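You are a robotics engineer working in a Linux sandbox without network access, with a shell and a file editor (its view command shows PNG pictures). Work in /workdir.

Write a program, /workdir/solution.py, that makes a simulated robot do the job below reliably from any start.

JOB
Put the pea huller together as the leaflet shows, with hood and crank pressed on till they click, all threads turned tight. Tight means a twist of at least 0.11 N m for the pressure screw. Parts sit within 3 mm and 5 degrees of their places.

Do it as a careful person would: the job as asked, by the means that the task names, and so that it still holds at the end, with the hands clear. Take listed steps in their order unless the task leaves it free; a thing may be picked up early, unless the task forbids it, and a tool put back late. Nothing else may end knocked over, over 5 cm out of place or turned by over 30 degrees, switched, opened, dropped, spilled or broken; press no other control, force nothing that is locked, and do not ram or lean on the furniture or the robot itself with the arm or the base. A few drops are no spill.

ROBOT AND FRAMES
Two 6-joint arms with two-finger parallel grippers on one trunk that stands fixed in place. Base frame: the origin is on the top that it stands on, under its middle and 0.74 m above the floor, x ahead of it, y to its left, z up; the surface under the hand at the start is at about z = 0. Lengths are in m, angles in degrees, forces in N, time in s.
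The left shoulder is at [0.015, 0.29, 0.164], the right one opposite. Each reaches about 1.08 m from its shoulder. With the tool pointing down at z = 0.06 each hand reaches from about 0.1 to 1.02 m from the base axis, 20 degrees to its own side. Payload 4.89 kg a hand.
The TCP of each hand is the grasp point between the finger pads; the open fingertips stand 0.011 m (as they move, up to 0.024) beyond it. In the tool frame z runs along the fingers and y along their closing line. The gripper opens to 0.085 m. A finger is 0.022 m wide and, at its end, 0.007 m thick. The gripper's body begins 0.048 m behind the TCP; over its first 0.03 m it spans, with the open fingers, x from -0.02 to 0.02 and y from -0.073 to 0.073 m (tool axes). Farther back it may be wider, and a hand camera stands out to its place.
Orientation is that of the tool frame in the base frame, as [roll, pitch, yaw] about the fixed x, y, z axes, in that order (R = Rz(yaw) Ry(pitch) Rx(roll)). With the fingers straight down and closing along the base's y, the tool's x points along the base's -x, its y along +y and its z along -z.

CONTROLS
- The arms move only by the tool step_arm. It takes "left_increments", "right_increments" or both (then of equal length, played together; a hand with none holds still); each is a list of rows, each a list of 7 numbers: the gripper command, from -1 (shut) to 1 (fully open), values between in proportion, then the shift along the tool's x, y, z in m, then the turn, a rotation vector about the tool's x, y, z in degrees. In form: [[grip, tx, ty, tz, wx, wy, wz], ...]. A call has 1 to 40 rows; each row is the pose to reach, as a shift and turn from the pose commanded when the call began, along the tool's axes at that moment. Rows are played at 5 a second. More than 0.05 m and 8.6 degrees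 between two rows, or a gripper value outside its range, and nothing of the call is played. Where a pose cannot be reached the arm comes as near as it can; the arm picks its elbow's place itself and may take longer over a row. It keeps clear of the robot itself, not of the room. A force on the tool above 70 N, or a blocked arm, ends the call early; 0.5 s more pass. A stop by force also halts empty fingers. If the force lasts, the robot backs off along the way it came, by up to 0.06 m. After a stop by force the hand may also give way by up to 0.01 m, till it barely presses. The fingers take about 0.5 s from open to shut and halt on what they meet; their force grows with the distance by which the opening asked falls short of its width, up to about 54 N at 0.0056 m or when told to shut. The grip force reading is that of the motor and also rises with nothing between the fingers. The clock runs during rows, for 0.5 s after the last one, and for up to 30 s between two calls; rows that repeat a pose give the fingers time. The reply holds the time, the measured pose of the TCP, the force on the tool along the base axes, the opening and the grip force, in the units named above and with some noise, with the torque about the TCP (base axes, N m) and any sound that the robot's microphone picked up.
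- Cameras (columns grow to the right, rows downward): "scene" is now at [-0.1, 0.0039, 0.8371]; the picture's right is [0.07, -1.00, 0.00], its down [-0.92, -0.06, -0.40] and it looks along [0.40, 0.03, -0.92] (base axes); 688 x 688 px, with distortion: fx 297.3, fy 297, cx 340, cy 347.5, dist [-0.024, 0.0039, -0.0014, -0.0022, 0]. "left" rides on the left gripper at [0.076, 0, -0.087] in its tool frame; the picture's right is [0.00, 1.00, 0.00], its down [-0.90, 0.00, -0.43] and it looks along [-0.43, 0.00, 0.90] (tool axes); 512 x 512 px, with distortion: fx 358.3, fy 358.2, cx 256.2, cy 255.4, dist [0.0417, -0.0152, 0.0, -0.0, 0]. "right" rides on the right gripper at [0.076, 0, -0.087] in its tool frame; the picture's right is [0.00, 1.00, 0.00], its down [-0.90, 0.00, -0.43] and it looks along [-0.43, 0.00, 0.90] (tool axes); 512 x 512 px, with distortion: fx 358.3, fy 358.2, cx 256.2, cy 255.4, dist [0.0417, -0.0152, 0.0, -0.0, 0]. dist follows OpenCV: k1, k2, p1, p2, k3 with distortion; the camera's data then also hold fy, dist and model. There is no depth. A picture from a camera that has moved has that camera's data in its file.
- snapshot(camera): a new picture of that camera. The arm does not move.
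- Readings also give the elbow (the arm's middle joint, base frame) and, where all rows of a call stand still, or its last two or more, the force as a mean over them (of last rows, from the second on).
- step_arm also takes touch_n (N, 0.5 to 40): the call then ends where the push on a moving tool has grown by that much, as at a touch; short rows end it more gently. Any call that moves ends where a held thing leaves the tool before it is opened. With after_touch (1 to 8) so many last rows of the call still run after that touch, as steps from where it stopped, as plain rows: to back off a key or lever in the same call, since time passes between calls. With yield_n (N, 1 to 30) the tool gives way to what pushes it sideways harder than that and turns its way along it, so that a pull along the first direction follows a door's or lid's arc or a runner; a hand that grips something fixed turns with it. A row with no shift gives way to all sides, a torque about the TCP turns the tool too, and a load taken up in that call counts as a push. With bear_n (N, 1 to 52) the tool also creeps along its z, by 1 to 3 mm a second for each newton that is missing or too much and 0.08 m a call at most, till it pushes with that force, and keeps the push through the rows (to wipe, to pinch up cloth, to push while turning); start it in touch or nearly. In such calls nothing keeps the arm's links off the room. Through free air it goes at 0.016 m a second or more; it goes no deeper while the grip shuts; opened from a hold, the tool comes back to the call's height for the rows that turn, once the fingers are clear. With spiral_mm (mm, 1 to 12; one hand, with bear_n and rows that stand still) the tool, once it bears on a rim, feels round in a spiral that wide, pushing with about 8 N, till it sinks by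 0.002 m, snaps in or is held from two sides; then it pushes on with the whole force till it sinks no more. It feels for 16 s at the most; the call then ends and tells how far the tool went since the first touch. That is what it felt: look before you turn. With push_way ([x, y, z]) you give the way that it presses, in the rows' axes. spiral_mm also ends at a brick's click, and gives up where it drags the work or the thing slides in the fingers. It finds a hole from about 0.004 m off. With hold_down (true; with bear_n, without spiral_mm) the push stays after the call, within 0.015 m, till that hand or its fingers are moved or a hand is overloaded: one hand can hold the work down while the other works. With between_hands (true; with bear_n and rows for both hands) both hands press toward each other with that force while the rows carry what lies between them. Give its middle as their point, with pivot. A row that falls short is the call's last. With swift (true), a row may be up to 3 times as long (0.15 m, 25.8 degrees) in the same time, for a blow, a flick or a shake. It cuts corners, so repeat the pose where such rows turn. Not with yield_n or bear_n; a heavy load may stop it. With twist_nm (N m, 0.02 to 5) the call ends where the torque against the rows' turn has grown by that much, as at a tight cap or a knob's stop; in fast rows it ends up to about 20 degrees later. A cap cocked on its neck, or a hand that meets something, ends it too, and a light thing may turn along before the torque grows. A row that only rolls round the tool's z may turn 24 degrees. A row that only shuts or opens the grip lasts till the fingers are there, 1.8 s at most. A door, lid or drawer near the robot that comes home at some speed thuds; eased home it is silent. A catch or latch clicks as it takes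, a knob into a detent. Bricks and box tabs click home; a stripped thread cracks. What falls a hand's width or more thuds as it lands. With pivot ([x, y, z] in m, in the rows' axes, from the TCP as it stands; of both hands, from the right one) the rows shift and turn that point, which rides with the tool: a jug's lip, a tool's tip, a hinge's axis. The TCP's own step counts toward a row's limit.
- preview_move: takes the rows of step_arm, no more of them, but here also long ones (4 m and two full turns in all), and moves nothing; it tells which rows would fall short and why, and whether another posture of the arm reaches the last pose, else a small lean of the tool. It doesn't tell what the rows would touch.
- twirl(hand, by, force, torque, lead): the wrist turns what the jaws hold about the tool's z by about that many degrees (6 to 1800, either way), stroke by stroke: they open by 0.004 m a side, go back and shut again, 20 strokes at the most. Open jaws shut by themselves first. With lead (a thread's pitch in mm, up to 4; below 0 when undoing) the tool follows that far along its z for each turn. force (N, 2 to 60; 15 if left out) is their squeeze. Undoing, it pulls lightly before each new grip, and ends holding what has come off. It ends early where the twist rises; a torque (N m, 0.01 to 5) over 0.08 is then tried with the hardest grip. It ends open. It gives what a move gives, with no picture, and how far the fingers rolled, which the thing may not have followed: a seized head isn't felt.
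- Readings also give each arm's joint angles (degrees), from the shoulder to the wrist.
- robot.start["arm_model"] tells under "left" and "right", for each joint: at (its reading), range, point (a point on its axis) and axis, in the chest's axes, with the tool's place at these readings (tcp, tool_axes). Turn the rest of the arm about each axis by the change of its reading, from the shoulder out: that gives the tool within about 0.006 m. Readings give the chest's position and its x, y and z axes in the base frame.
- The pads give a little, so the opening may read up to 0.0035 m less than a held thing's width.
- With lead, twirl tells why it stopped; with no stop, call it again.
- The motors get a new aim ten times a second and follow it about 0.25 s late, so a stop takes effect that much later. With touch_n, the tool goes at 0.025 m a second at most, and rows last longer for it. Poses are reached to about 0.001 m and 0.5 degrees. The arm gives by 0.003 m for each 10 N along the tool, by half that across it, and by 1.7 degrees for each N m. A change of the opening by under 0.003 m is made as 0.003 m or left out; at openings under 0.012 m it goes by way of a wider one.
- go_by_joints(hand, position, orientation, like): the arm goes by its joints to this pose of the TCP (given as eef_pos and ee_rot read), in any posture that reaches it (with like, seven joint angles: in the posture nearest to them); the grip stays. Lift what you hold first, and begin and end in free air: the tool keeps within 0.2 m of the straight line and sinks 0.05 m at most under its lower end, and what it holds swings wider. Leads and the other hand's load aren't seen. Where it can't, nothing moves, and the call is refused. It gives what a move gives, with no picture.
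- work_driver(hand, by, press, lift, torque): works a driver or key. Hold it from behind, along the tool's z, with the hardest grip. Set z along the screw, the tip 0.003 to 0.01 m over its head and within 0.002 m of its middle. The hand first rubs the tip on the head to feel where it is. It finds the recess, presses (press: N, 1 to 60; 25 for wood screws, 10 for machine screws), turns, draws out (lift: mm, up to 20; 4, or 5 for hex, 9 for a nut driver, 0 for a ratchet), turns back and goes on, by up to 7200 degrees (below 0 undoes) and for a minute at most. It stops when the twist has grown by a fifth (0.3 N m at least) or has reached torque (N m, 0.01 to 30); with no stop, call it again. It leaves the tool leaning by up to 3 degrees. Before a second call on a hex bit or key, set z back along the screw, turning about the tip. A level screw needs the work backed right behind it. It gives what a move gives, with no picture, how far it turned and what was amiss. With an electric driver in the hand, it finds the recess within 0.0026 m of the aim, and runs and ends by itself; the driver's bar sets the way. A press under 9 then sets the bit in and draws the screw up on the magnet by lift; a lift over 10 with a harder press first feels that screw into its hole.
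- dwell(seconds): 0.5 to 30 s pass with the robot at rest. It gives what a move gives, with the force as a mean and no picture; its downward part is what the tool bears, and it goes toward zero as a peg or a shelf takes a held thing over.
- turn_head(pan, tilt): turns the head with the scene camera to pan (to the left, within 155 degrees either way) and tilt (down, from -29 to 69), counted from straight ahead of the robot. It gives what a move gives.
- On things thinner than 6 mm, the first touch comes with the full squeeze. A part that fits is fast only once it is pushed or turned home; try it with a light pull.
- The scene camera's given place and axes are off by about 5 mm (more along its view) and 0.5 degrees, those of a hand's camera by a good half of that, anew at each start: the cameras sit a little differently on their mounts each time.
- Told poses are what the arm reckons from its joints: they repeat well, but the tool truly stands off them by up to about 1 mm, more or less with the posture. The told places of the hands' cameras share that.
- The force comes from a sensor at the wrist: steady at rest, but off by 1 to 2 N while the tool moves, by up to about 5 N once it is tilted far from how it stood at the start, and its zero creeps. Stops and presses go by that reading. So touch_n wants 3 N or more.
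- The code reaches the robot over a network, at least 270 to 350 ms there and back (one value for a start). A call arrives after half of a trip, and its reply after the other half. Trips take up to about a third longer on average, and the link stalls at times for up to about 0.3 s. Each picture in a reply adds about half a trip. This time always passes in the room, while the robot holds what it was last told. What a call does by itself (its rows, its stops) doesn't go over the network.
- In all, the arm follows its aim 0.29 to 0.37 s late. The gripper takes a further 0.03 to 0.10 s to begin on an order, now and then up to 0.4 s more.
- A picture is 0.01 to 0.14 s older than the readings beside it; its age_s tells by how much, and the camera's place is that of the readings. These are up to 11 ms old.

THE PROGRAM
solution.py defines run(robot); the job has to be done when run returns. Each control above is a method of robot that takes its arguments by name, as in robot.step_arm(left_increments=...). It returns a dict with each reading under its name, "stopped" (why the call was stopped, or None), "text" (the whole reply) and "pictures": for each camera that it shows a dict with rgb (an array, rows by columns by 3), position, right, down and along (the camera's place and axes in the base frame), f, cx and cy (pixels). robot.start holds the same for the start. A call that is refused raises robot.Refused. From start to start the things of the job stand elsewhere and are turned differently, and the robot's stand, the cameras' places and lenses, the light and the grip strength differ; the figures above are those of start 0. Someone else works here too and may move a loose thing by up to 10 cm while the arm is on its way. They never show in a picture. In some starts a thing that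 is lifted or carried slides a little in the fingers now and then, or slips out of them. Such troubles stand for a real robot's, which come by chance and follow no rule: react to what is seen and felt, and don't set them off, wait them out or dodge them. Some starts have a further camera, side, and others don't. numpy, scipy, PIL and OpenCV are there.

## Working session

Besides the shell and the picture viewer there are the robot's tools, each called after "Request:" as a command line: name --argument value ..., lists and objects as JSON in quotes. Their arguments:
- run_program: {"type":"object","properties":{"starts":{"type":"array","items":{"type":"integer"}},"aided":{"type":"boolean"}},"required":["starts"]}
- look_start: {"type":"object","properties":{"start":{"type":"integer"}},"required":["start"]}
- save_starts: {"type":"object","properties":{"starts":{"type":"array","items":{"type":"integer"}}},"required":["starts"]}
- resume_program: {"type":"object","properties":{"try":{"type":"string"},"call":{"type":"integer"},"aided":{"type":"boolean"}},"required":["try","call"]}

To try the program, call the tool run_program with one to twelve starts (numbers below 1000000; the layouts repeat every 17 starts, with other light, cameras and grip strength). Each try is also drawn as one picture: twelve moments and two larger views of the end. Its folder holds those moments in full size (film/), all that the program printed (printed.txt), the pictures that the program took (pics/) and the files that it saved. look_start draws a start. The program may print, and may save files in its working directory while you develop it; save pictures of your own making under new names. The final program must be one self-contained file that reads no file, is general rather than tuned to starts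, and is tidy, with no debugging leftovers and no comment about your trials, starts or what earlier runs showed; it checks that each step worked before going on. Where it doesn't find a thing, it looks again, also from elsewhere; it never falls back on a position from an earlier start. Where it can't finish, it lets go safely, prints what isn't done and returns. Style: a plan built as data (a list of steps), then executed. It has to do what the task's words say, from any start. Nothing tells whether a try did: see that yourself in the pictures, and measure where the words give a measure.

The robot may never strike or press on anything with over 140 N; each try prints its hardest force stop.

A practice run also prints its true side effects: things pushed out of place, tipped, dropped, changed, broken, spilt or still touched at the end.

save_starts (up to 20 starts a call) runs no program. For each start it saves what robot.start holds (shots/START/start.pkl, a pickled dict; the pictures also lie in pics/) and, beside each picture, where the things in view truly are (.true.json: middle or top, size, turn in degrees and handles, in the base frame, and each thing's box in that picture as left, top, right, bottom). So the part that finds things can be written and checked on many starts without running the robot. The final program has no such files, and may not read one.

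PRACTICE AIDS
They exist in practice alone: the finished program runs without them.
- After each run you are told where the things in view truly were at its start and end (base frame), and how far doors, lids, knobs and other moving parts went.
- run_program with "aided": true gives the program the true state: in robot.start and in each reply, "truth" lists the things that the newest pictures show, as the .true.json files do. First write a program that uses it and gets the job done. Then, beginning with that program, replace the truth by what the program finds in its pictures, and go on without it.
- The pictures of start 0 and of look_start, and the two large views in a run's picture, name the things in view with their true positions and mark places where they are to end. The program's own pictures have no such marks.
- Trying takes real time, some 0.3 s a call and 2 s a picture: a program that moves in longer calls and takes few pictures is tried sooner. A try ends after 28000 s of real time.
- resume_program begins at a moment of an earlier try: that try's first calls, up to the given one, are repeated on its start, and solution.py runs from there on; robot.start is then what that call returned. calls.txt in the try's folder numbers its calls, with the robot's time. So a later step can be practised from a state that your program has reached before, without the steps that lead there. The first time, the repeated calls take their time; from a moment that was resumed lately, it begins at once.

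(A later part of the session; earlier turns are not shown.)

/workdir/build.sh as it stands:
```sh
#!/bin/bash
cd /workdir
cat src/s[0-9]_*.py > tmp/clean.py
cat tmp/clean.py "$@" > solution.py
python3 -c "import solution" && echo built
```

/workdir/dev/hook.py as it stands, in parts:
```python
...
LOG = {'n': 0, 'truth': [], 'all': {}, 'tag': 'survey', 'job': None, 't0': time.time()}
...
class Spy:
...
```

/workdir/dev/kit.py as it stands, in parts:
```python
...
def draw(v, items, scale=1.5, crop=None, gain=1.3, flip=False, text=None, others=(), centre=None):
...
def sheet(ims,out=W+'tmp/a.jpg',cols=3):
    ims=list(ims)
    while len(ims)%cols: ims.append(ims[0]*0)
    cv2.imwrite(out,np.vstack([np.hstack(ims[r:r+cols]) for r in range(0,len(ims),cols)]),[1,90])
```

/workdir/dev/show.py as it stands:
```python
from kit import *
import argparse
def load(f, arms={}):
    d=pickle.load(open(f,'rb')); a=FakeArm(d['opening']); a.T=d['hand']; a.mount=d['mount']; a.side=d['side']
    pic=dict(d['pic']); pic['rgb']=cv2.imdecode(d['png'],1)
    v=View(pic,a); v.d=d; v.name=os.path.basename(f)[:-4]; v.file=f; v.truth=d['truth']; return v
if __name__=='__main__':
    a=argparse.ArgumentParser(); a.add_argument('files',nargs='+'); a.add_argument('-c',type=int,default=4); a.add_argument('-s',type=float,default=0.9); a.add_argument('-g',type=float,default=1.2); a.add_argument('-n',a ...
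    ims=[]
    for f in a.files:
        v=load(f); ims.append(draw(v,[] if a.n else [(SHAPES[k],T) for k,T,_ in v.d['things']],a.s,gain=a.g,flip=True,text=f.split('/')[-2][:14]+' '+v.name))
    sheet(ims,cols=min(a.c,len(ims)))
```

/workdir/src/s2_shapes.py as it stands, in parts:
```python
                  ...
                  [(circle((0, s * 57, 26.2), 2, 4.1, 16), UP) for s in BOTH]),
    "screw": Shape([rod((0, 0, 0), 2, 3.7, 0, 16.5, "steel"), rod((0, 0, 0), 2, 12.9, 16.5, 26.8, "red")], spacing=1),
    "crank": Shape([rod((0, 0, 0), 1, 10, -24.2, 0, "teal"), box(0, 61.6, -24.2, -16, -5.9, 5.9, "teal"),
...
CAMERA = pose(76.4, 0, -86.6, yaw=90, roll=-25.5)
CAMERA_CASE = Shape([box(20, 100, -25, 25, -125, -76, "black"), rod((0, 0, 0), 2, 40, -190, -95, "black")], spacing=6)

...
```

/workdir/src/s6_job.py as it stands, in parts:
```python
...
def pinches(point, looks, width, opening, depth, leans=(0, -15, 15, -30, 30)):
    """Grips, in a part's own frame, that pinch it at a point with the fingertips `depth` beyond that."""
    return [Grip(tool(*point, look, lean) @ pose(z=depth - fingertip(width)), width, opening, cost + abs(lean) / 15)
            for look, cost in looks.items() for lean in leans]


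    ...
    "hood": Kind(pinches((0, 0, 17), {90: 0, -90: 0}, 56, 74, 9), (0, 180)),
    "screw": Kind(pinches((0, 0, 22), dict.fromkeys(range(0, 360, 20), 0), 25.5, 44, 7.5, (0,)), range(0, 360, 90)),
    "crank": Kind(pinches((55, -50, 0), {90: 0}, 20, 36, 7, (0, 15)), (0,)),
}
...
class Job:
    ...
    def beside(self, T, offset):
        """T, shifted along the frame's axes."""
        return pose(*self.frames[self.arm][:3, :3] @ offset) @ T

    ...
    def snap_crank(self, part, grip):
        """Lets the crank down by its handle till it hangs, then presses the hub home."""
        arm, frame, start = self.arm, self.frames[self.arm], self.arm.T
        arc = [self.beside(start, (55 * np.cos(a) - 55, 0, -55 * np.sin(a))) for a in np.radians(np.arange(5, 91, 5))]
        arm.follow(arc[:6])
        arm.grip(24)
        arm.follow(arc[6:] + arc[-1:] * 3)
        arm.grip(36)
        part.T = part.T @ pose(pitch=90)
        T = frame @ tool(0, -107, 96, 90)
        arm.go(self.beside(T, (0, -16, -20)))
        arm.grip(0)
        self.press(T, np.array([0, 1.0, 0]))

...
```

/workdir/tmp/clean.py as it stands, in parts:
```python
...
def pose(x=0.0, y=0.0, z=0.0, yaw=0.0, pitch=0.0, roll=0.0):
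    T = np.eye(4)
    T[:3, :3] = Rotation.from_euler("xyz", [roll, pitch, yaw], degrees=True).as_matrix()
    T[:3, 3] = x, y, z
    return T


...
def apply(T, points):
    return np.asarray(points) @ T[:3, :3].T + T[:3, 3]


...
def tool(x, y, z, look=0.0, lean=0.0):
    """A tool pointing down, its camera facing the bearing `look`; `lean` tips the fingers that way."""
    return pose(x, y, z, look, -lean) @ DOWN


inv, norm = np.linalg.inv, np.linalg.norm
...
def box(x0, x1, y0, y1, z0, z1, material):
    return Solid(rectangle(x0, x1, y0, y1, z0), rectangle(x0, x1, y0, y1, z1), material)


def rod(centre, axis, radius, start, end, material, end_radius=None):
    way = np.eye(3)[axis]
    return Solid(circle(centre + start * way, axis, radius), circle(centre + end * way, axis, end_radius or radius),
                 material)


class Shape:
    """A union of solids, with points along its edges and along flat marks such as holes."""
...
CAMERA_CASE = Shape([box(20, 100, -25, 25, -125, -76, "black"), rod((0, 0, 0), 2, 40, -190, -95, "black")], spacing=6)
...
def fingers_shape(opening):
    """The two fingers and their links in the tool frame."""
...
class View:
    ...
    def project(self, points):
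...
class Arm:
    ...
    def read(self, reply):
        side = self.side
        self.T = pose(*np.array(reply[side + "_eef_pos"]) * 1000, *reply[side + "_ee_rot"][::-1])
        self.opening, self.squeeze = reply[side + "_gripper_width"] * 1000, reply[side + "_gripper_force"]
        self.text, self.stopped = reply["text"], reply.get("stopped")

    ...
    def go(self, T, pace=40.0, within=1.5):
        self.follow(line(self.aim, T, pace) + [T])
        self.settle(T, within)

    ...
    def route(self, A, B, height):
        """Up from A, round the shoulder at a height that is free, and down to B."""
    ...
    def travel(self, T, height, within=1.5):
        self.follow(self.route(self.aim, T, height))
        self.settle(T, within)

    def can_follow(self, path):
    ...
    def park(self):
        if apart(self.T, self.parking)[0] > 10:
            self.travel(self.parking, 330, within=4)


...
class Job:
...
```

View /workdir/tmp/a.jpg

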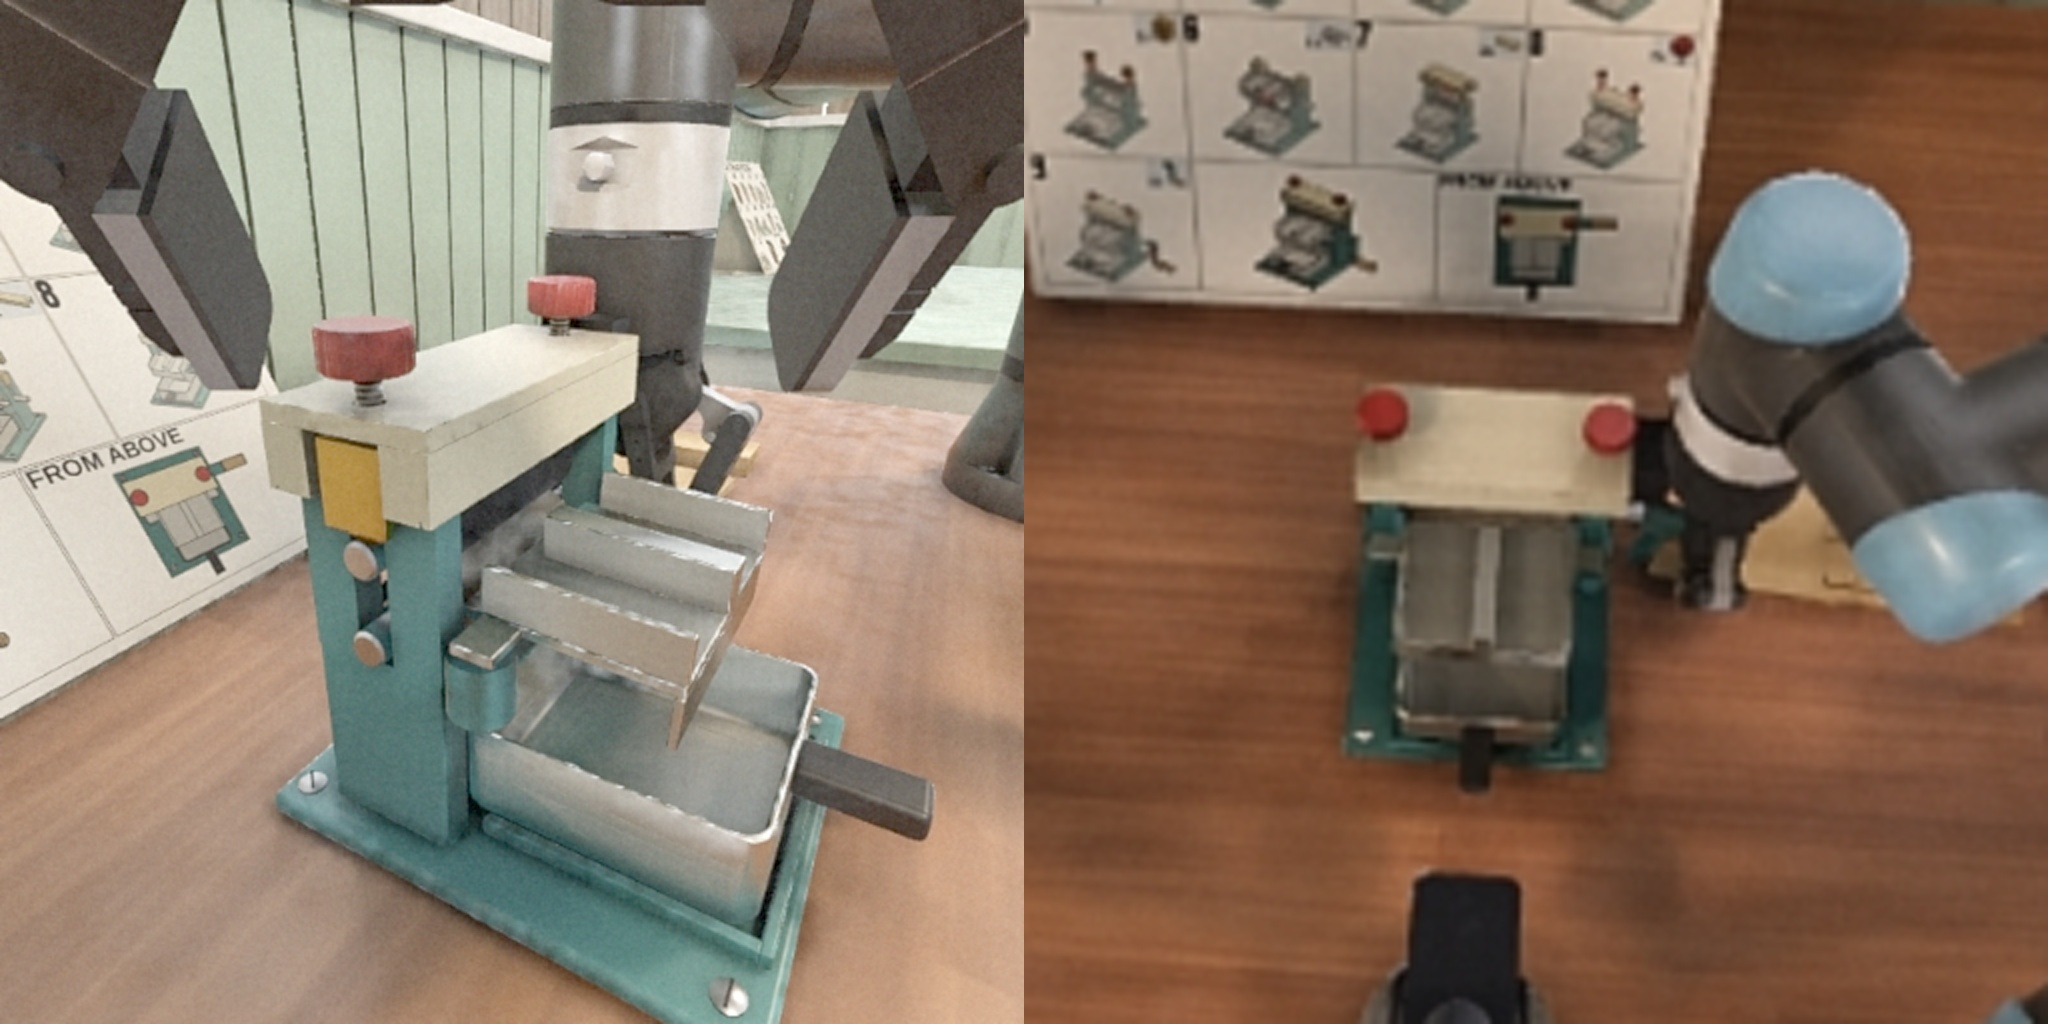

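```bash
cd /workdir && cat > dev/x1.py <<'E'
def run(robot):
    robot = Spy(robot); job = Job(robot); R, L = job.arms
    for A, B in ((R, L), (L, R)):
        s = A.sign
        B.park(); A.asked_opening = 20; B.asked_opening = 85
        A.travel(tool(300, s * 100, 200, 0), 300)
        T = tool(300, -s * 120, 330, s * 90, 64.5)
        print(B.can_follow(B.route(B.aim, T, 330)))
        B.travel(T, 330)
        for look in (0, 90, 180, -90):
            U = tool(300, s * 100, 200, look)
            if A.can_follow(A.route(A.aim, U, 200)):
                A.travel(U, 200); LOG['tag'] = f'{A.side}_{look}'; v = B.look(); pickle.dump(A.T, open(v.name + '.hand', 'wb'))
        B.travel(tool(300, -s * 300, 330, 0), 330)
E
./build.sh dev/aided.py dev/hook.py dev/x1.py
```

```text
built
```

Request:
run_program --starts '[0]' --aided true

```text
start 0: the program crashed; ended at 28 s after 10 calls; force stops 0; side effects: none; picture: runs/015_start0/film.png
truly, at the start (base frame, m): pea pan middle [0.246, 0.16, 0.018], turned -86.0 degrees; white drive roller middle [0.299, -0.25, 0.023], turned 70.0 degrees; black rubber roller middle [0.364, -0.243, 0.023], turned 11.0 degrees; bearing block middle [0.213, -0.363, 0.015], turned 111.0 degrees; bearing block middle [0.428, -0.282, 0.015], turned -21.0 degrees; feed chute middle [0.262, 0.349, 0.019], turned 98.0 degrees; huller hood middle [0.392, 0.342, 0.013], turned 86.0 degrees; pressure screw middle [0.441, -0.356, 0.014], turned 170.0 degrees; huller crank middle [0.159, -0.176, 0.01], turned 15.0 degrees; huller leaflet middle [0.56, 0.096, 0.133], turned -89.0 degrees; roller rest middle [0.332, -0.24, 0.007], turned -94.0 degrees; screw holder middle [0.315, -0.365, 0.009], turned 0.0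 degrees
truly, at the end (base frame, m): white drive roller middle [0.299, -0.25, 0.023], turned 70.0 degrees; black rubber roller middle [0.364, -0.243, 0.023], turned 11.0 degrees; bearing block middle [0.213, -0.363, 0.015], turned 111.0 degrees; bearing block middle [0.428, -0.282, 0.015], turned -21.0 degrees; huller hood middle [0.392, 0.342, 0.013], turned 86.0 degrees; pressure screw middle [0.081, -0.276, 0.014], turned -21.0 degrees; huller crank middle [0.159, -0.176, 0.01], turned 15.0 degrees; roller rest middle [0.332, -0.24, 0.007], turned -94.0 degrees; screw holder middle [0.315, -0.365, 0.009], turned 0.0 degrees; huller leaflet middle [0.56, 0.096, 0.133], turned -89.0 degrees
[1] 5s l n20  [379.7 725.3 352.2] [-179.9   -0.1 -115.9] F[ 0.2  0.2 -0.4] w85.1/0
[2] 10s l n20  [-213.7  836.2  376.8] [-179.7    0.   -47.9] F[-0.2  0.8  0.2] w85.1/0
[3] 12s l n4  [-270.   780.2  379.7] [-179.9   -0.1  -39.8] F[0.1 0.8 0.3] w85.1/0
[4] 16s r n14  [ 300.  -100.1  200.7] [-179.9    0.   180. ] F[0.9 0.1 0.1] w20.4/0
[5] preview left hand would fall short: row 18, 19, 20, 21, 22, 23, 24 (row 18: the arm would meet the robot's body; short by 0.061 m and 15.0 degrees; another posture of the arm reaches the last pose)
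False
[6] 21s l n20  [365.6 734.9 355.4] [ 179.7   30.3 -148.5] F[ 0.1  1.4 -1.1] w85.1/0
[7] 24s l n20  [379.8 424.4 343.5] [-180.    46.2  155.4] F[-0.4  0.2 -0.6] w85.1/0 left hand out of reach, approached as far as the arm can: row 10 (row 10: the arm would meet the robot's body; short by 0.03 m and 7.0 degrees)
[8] 25s l n10  [378.1 418.3 343.4] [-179.3   46.5  154.5] F[-0.4  0.6 -0.3] w85.1/0 left hand out of reach, approached as far as the arm can: row 1 (row 1: the arm would meet the robot's body; short by 0.025 m and 5.0 degrees)
[9] 26s l n10  [378.1 418.4 343.4] [-179.2   46.5  154.5] F[-0.4  0.9 -0.8] w85.1/0 left hand out of reach, approached as far as the arm can: row 1 (row 1: the arm would meet the robot's body; short by 0.034 m and 7.0 degrees)
[10] 28s l n10  [378.1 418.4 343.4] [-179.2   46.5  154.5] F[-0.4  0.4 -0.5] w85.1/0 left hand out of reach, approached as far as the arm can: row 1 (row 1: the arm would meet the robot's body; short by 0.034 m and 7.0 degrees)
Traceback (most recent call last):
  File "solution.py", line 892, in run
    B.travel(T, 330)
    ~~~~~~~~^^^^^^^^
  File "solution.py", line 509, in travel
    self.settle(T, within)
    ~~~~~~~~~~~^^^^^^^^^^^
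  File "solution.py", line 445, in settle
    raise Trouble(f"the {self.side} arm fell short of a pose")
<run_path>.Trouble: the left arm fell short of a pose
```

```bash
cd /workdir && cat > dev/x1.py <<'E'
def run(robot):
    robot = Spy(robot); job = Job(robot); R, L = job.arms
    for A, B in ((R, L), (L, R)):
        s = A.sign
        B.park(); A.asked_opening = 20; B.asked_opening = 85
        A.travel(tool(630, s * 120, 360, 0), 360)
        for T in (tool(450, s * 20, 470, s * 20, 60), tool(450, -s * 20, 470, s * 25, 50), tool(450, -s * 20, 520, s * 25, 40)):
            if B.can_follow(B.route(B.aim, T, 450)): break
        else: return
        B.travel(T, 450)
        for look in (0, 90, 180, -90):
            U = tool(630, s * 120, 360, look)
            if A.can_follow(A.route(A.aim, U, 360)):
                A.travel(U, 360); LOG['tag'] = f'{A.side}_{look}'; v = B.look(); pickle.dump(A.T, open(v.name + '.hand', 'wb'))
        B.travel(tool(330, -s * 400, 400, 0), 400)
E
./build.sh dev/aided.py dev/hook.py dev/x1.py
```

```text
built
```

Request:
run_program --starts '[0]' --aided true

```text
start 0: the program ran to its end; ended at 115 s after 46 calls; force stops 0; side effects: none; picture: runs/016_start0/film.png
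truly, at the start (base frame, m): pea pan middle [0.246, 0.16, 0.018], turned -86.0 degrees; white drive roller middle [0.299, -0.25, 0.023], turned 70.0 degrees; black rubber roller middle [0.364, -0.243, 0.023], turned 11.0 degrees; bearing block middle [0.213, -0.363, 0.015], turned 111.0 degrees; bearing block middle [0.428, -0.282, 0.015], turned -21.0 degrees; feed chute middle [0.262, 0.349, 0.019], turned 98.0 degrees; huller hood middle [0.392, 0.342, 0.013], turned 86.0 degrees; pressure screw middle [0.441, -0.356, 0.014], turned 170.0 degrees; huller crank middle [0.159, -0.176, 0.01], turned 15.0 degrees; huller leaflet middle [0.56, 0.096, 0.133], turned -89.0 degrees; roller rest middle [0.332, -0.24, 0.007], turned -94.0 degrees; screw holder middle [0.315, -0.365, 0.009], turned 0.0 degrees
truly, at the end (base frame, m): pea pan middle [0.246, 0.16, 0.018], turned -86.0 degrees; white drive roller middle [0.299, -0.25, 0.023], turned 70.0 degrees; black rubber roller middle [0.364, -0.243, 0.023], turned 11.0 degrees; bearing block middle [0.213, -0.363, 0.015], turned 111.0 degrees; bearing block middle [0.428, -0.282, 0.015], turned -21.0 degrees; feed chute middle [0.262, 0.349, 0.019], turned 98.0 degrees; huller hood middle [0.392, 0.342, 0.013], turned 86.0 degrees; pressure screw middle [0.081, -0.276, 0.014], turned -21.0 degrees; pressure screw middle [0.441, -0.356, 0.014], turned 170.0 degrees; huller crank middle [0.159, -0.176, 0.01], turned 15.0 degrees; huller leaflet middle [0.56, 0.096, 0.133], turned -89.0 degrees; screw holder middle [0.315, -0.365, 0.009], turned 0.0 degrees; roller rest middle [0.332, -0.24, 0.007], turned -94.0 degrees
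 [349.8 863.5 456.6] [ 179.8   25.1 -106.8] F[-0.2  1.1 -0.8] w85.1/0
[7] 25s l n20  [420.3  95.  471.7] [-180.    57.9  165.8] F[-0.4  0.7 -0.9] w85.1/0
[8] 27s l n5  [450.6 -19.9 470.6] [-179.7   60.   160.1] F[ 0.1  0.5 -0.7] w85.1/0
[9] preview every row is in reach
[10] 30s r n5  [ 630.  -119.7  360.1] [-179.9    0.   180. ] F[0.1 0.  0.1] w20.4/0
  VIEW v001_right_0
[12] preview every row is in reach
[13] 35s r n17  [ 630.  -119.7  359.9] [179.9  -0.1 -90. ] F[ 0.4 -0.1  0.1] w20.4/0
  VIEW v002_right_90
[15] preview every row is in reach
[16] 40s r n17  [ 630.  -119.7  359.8] [180.    0.2   0. ] F[0.2 0.3 0.1] w20.4/0
  VIEW v003_right_180
[18] preview every row is in reach
[19] 46s r n20  [ 629.9 -119.9  360.5] [-179.7    0.2 -124.5] F[0.2 0.1 0.3] w20.4/0
[20] 51s r n20  [ 629.9 -119.9  360. ] [179.9   0.1  96.9] F[ 0.6  0.1 -0.2] w20.4/0
[21] 52s r n3  [ 629.8 -119.9  360. ] [179.9   0.   89.9] F[ 0.   0.  -0.1] w20.4/0
  VIEW v004_right_-90
[23] 57s l n16  [330.1 400.5 400.2] [-179.8   -0.2  179.8] F[-0.2 -0.2 -0.1] w85.1/0
[24] 62s r n20  [ 379.4 -758.7  367.9] [-179.9   -0.4   66.9] F[0.7 0.2 0. ] w20.4/0
[25] 67s r n20  [-242.4 -807.1  380.8] [179.6   0.5  41.5] F[ 0.3  0.1 -0.3] w20.4/0
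[26] 68s r n3  [-269.3 -780.1  380.1] [-179.7   -0.4   39.7] F[0.3 0.  0.1] w20.4/0
[27] 73s l n15  [630.3 120.  359.8] [-179.9   -0.2  179.8] F[-0.6  0.8 -0.1] w19.6/0
[28] preview every row is in reach
[29] 78s r n20  [ 349.4 -865.3  457.9] [-179.7   24.6  106.8] F[ 1.4 -1.2  1.6] w85.1/0
[30] 83s r n20  [423.1 -95.5 467.6] [-179.9   58.  -166. ] F[-4.3 -0.7  1.9] w85.1/0
[31] 85s r n5  [449.7  19.5 469.9] [-179.7   59.9 -159.5] F[-4.6 -0.5  1.2] w85.1/0
[32] preview every row is in reach
[33] 87s l n5  [630.4 120.2 359.8] [-179.9   -0.2  179.8] F[-0.3  0.9 -0.2] w19.6/0
  VIEW v005_left_0
[35] preview every row is in reach
[36] 92s l n17  [630.3 120.3 359.6] [-179.9    0.1  -89.9] F[-0.2  0.6 -0.3] w19.6/0
  VIEW v006_left_90
[38] preview every row is in reach
[39] 98s l n20  [630.2 120.4 360. ] [-179.8    0.1  145.6] F[ 0.  -0.1 -0.3] w19.6/0
[40] 103s l n20  [630.2 120.4 359.8] [-179.9   -0.1    6.9] F[ 0.3  0.5 -0.4] w19.6/0
[41] 105s l n3  [630.2 120.4 359.8] [-179.9   -0.1    0.1] F[-0.3  0.3  0.1] w19.6/0
  VIEW v007_left_180
[43] preview every row is in reach
[44] 110s l n17  [630.3 120.  360.4] [-180.    0.   90.] F[ 0.3  0.3 -0.8] w19.6/0
  VIEW v008_left_-90
[46] 114s r n16  [ 330.9 -400.   400.6] [-179.9    0.1 -179.9] F[ 0.7 -0.2  0.5] w85.1/0
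```

```bash
cd /workdir/dev; cat > t6.py <<'E'
from show import *
ims=[]
for f in sorted(glob.glob('../runs/016_start0/v*.pkl')):
    v=load(f); H=pickle.load(open(f[:-4]+'.hand','rb'))
    v.rgb=(255*(v.rgb/255.)**0.55).astype(np.uint8)
    ims.append(draw(v,[(CAMERA_CASE,H),(fingers_shape(20),H,(0,255,0))] if len(sys.argv)>1 else [],1.0,gain=1,flip=True,text=v.name))
sheet(ims,cols=4)
E
python3 t6.py 1
```

```text
(no output)
```

View /workdir/tmp/a.jpg

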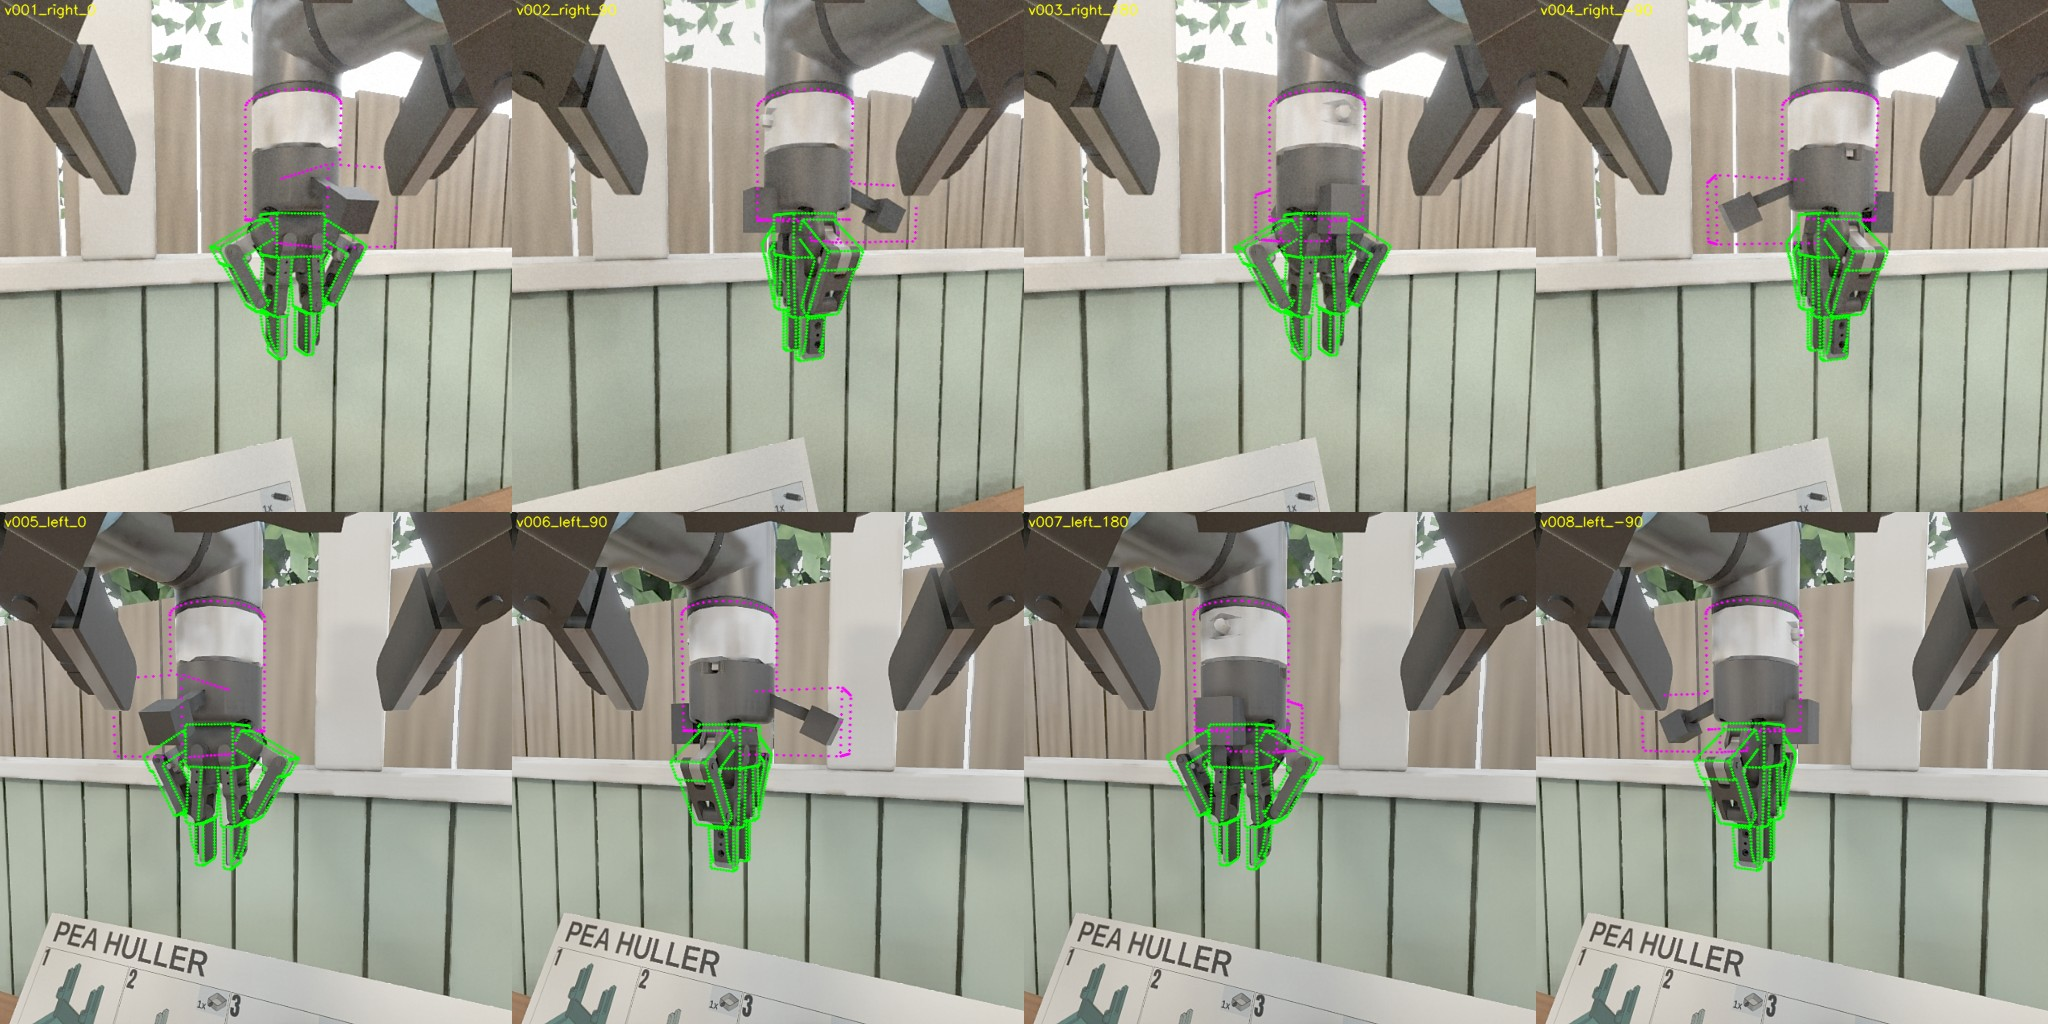

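```bash
cd /workdir/dev; cat > t6.py <<'E'
from show import *
ims=[]
S=Shape([box(-54,-30,-15,15,-120,-84,"black"), box(28,94,-19,19,-120,-79,'black'), rod((0, 0, 0), 2, 38, -190, -97, "black")],spacing=2)
for f in sorted(glob.glob('../runs/016_start0/v*.pkl')):
    v=load(f); H=pickle.load(open(f[:-4]+'.hand','rb'))
    v.rgb=(255*(v.rgb/255.)**0.55).astype(np.uint8)
    ims.append(draw(v,[(S,H)],2.4,crop=(500,420),gain=1,flip=True,text=v.name,centre=v.project(apply(H,[[10,0,-95]]))[0]))
sheet(ims,cols=4)
E
python3 t6.py 1
```

```text
(no output)
```

View /workdir/tmp/a.jpg

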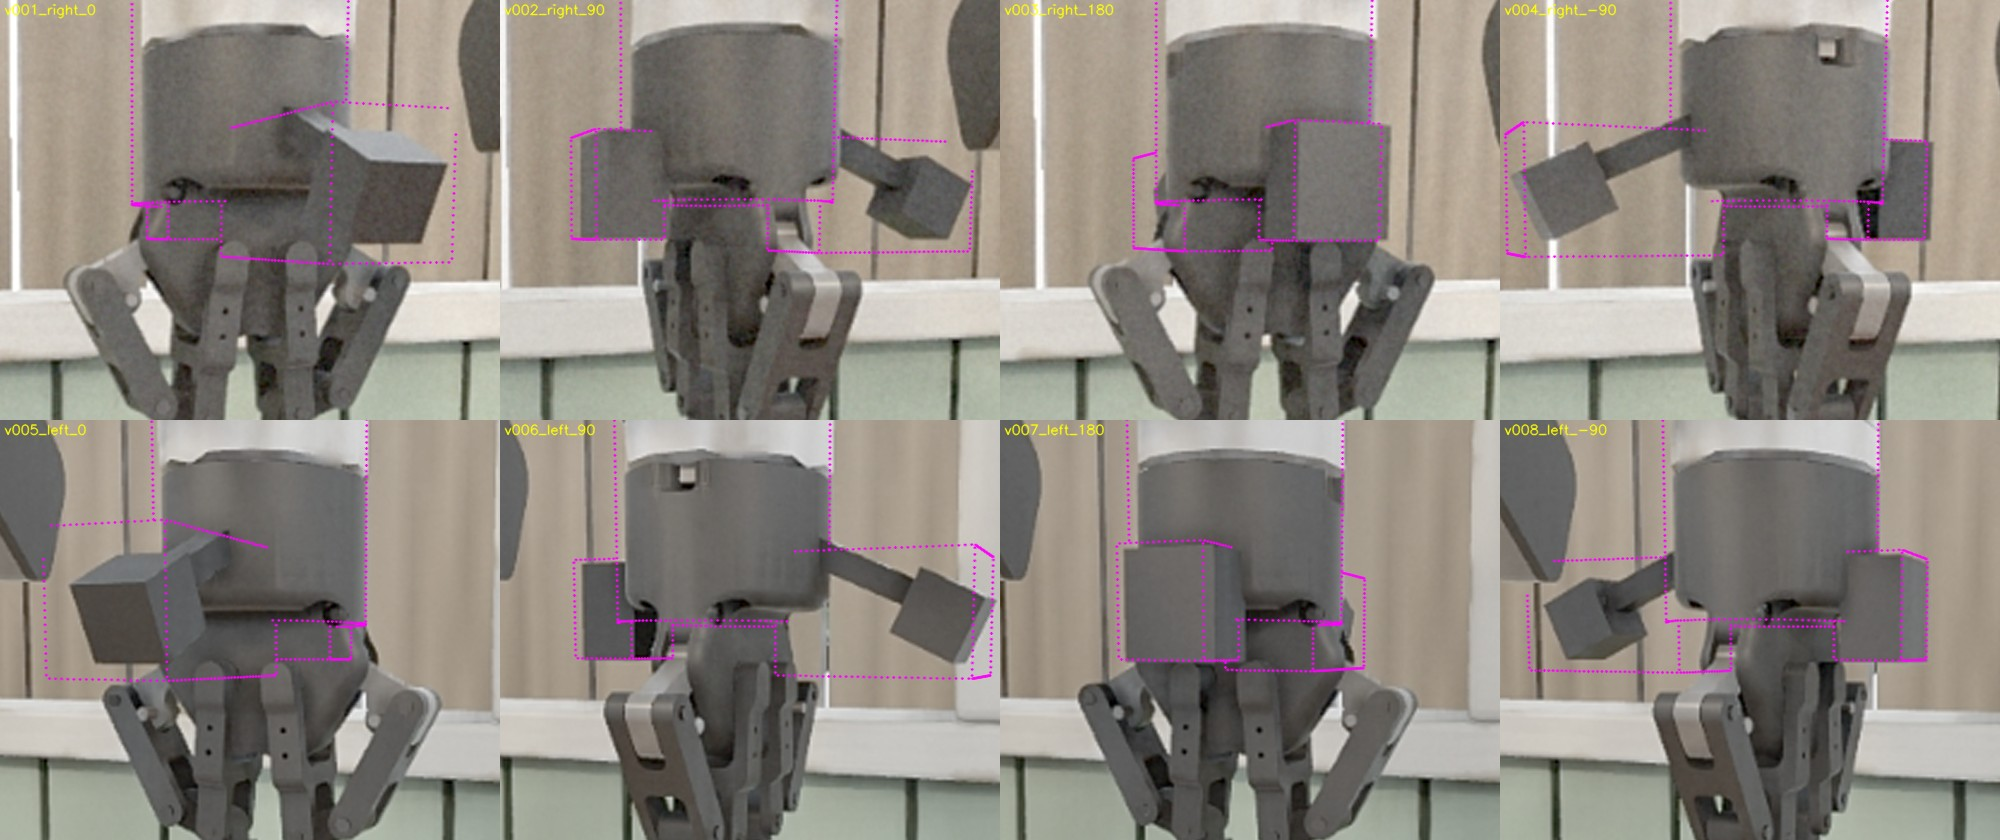

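```bash
cd /workdir/dev; cat > t7.py <<'E'
from show import *
ims=[]
for f in sorted(glob.glob('../runs/013_start0/v05[0-35-8]*.pkl')):
    v=load(f)
    tr=[np.array(t['centre'])*1000 for t in v.truth if t['name']=='pressure screw']
    c=min(tr,key=lambda c:norm(c-v.hand[:3,3]))
    T=pose(*c)@pose(z=-14)
    ims.append(draw(v,[],4,crop=(480,480),gain=1.3,flip=True,text=v.name,centre=v.project(apply(T,[[0,0,18]]))[0]))
sheet(ims,cols=4)
E
python3 t7.py 1; cat dimfit.py
```

```text
from geo import *
import os
def loadv(f):
    d=pickle.load(open(f,'rb')); v=View(d['pic']); v.name=os.path.basename(f); v.read=d.get('read'); v.truth=d.get('truth'); return v
def finger_mask(uv):
    u=np.abs(uv[:,0]-256); return (uv[:,1]>305)&(u>110)|(uv[:,1]>480)
def fit(build, dims, free, views, T, mount, posefree=(0,1,5), mountfree=False, reaches=(6,4,3,2,2,1.5,1.5), verbose=True):
    dims=dict(dims); T=T.copy(); mount=mount.copy()
    for reach in reaches:
        sh=build(dims); alt=[]
        for k in free:
            d=dict(dims); d[k]+=1e-3; alt.append(build(d,sh.keep).P)
        JJ=[];rr=[];ww=[]
        for v in views:
            v.T=v.told@mount
            M=inv(v.T)@T
            idx=sh.outline(inv(M)[:3,3]); uv=v.pixels(apply(M,sh.P[idx]))
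            ok=v.inside(uv,6)&~finger_mask(uv)&(apply(M,sh.P[idx])[:,2]>0.03); idx=idx[ok]; uv=uv[ok]
            if len(idx)==0: continue
            t=v.pixels(apply(M,sh.P[idx]+1e-4*sh.along[idx]))-uv; L=np.linalg.norm(t,axis=1)/1e-4*sh.size[idx]; n=unit(t)[:,::-1]*(1,-1)
            r,g=edge_offsets(v,uv,n,reach)
            cols=[np.sum((v.pixels(apply(M,a[idx]))-uv)*n,1)/1e-3 for a in alt]
            for k in posefree: cols.append(np.sum((v.pixels(apply(M@twist(np.eye(6)[k]*1e-6),sh.P[idx]))-uv)*n,1)/1e-3)
            if mountfree:
                for k in range(6): cols.append(np.sum((v.pixels(apply(inv(twist(np.eye(6)[k]*1e-6))@M,sh.P[idx]))-uv)*n,1)/1e-3)
            JJ.append(np.array(cols).T); rr.append(r); ww.append(np.minimum(g/0.08,1)**2*np.minimum(L,3)/3)
        J=np.vstack(JJ); r=np.concatenate(rr); w0=np.concatenate(ww); x=np.zeros(J.shape[1])
        for it in range(10):
            e=r-J@x; w=w0/(1+(e/(0.3*reach))**2)
            H=J.T@(J*w[:,None])+np.eye(len(x))*0.3; x=np.linalg.solve(H,J.T@(w*r))
        for i,k in enumerate(free): dims[k]+=x[i]
        p=np.zeros(6); p[list(posefree)]=x[len(free):len(free)+len(posefree)]*1e-3; T=T@twist(p)
        if mountfree: mount=mount@twist(x[-6:]*1e-3)
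    for v in views: v.T=v.told@mount
    sd=np.sqrt(np.diag(np.linalg.inv(H)))
    if verbose:
        print({k:f'{dims[k]:.2f}+-{sd[i]:.2f}' for i,k in enumerate(free)})
        print('pose',T[:3,3],Rotation.from_matrix(T[:3,:3]).as_euler('xyz',degrees=True),'mount',mount[:3,3]*1000,Rotation.from_matrix(mount[:3,:3]).as_rotvec(degrees=True),'rms',np.sqrt(np.sum(w*e*e)/np.sum(w)))
    return dims,T,mount
def draw(v, items, scale=2, crop=None, gain=1.3, flip=True):
    img=cv2.resize(np.clip(v.rgb[:,:,::-1]*gain,0,255).astype(np.uint8),None,fx=scale,fy=scale,interpolation=cv2.INTER_CUBIC)
    allp=[]
    for sh,T in items:
        M=inv(v.T)@T; idx=sh.outline(inv(M)[:3,3]); uv=v.pixels(apply(M,sh.P[idx])); allp.append(uv)
        for p in (uv+0.5)*scale-0.5: cv2.circle(img,(int(round(p[0]*8)),int(round(p[1]*8))),7,(255,0,255),-1,cv2.LINE_AA,3)
    if crop:
        uv=np.vstack(allp); c=(uv.min(0)+uv.max(0))/2*scale
        img=cv2.getRectSubPix(img,crop,(float(int(c[0]))+0.5,float(int(c[1]))+0.5))
    return np.ascontiguousarray(img[::-1,::-1]) if flip else img
def sheet(ims,out,cols=3):
    ims=list(ims)
    while len(ims)%cols: ims.append(ims[0]*0)
    cv2.imwrite(out,np.vstack([np.hstack(ims[r:r+cols]) for r in range(0,len(ims),cols)]),[1,90])
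```

View /workdir/tmp/a.jpg

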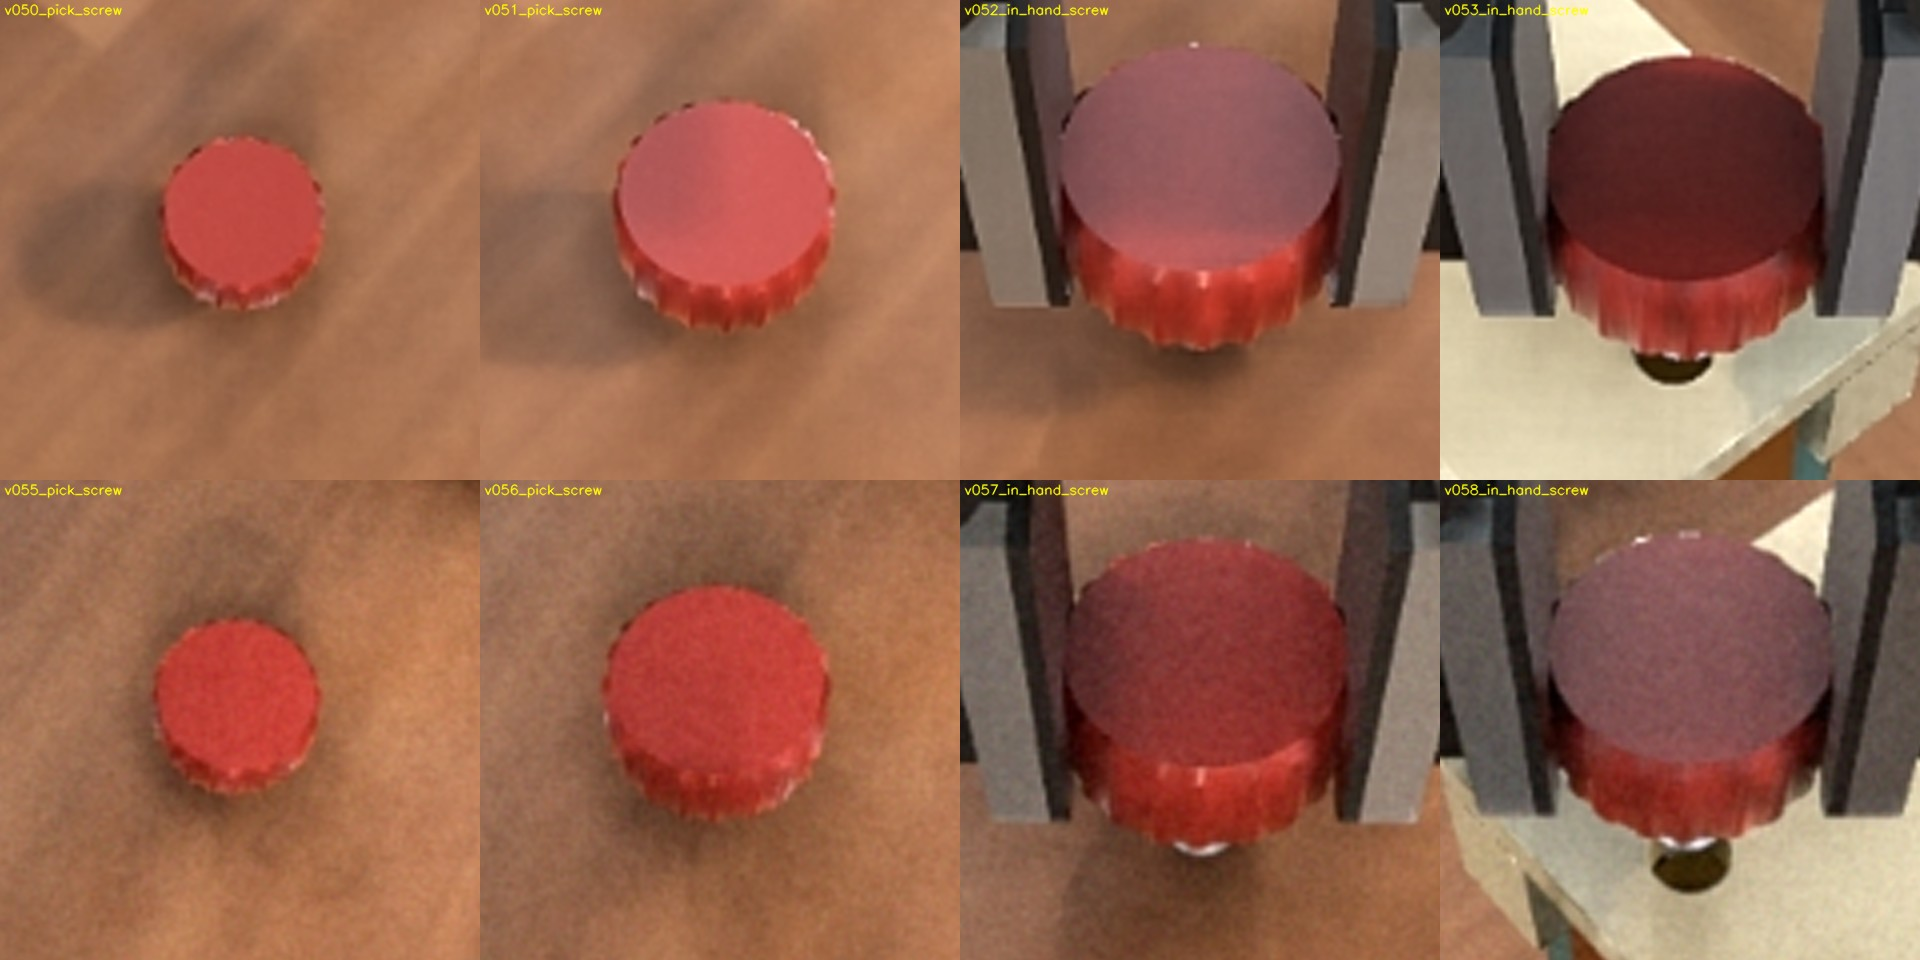

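```bash
cd /workdir && python3 - <<'E'
p='src/s2_shapes.py'; s=open(p).read()
s=s.replace('''rod((0, 0, 0), 2, 12.9, 16.5, 26.8, "red")], spacing=1)''','''rod((0, 0, 0), 2, 12.8, 17, 28, "red", 12.4)], spacing=1)''')
s=s.replace('''CAMERA_CASE = Shape([box(20, 100, -25, 25, -125, -76, "black"), rod((0, 0, 0), 2, 40, -190, -95, "black")], spacing=6)''',
'''PALM = Shape([box(28, 101, -20, 20, -121, -79, "black"), box(-55, -30, -16, 16, -121, -83, "black"),
              rod((0, 0, 0), 2, 39, -190, -97, "black")], spacing=4)''')
open(p,'w').write(s)
p='src/s6_job.py'; s=open(p).read()
s=s.replace('CAMERA_CASE','PALM')
s=s.replace('pinches((55, -50, 0), {90: 0}, 20, 36, 7, (0, 15))','pinches((55, -50, 0), {90: 0}, 20, 36, 6, (12, 25))')
s=s.replace('pinches((0, 0, 22), dict','pinches((0, 0, 23), dict')
s=s.replace('''        T = frame @ tool(0, -107, 96, 90)
        arm.go(self.beside(T, (0, -16, -20)))
''','''        T = frame @ tool(0, -107, 99, 90)
        arm.go(self.beside(arm.aim, (0, -8, 50)), pace=15)
''')
open(p,'w').write(s)
E
./build.sh dev/aided.py dev/hook.py
```

```text
built
```

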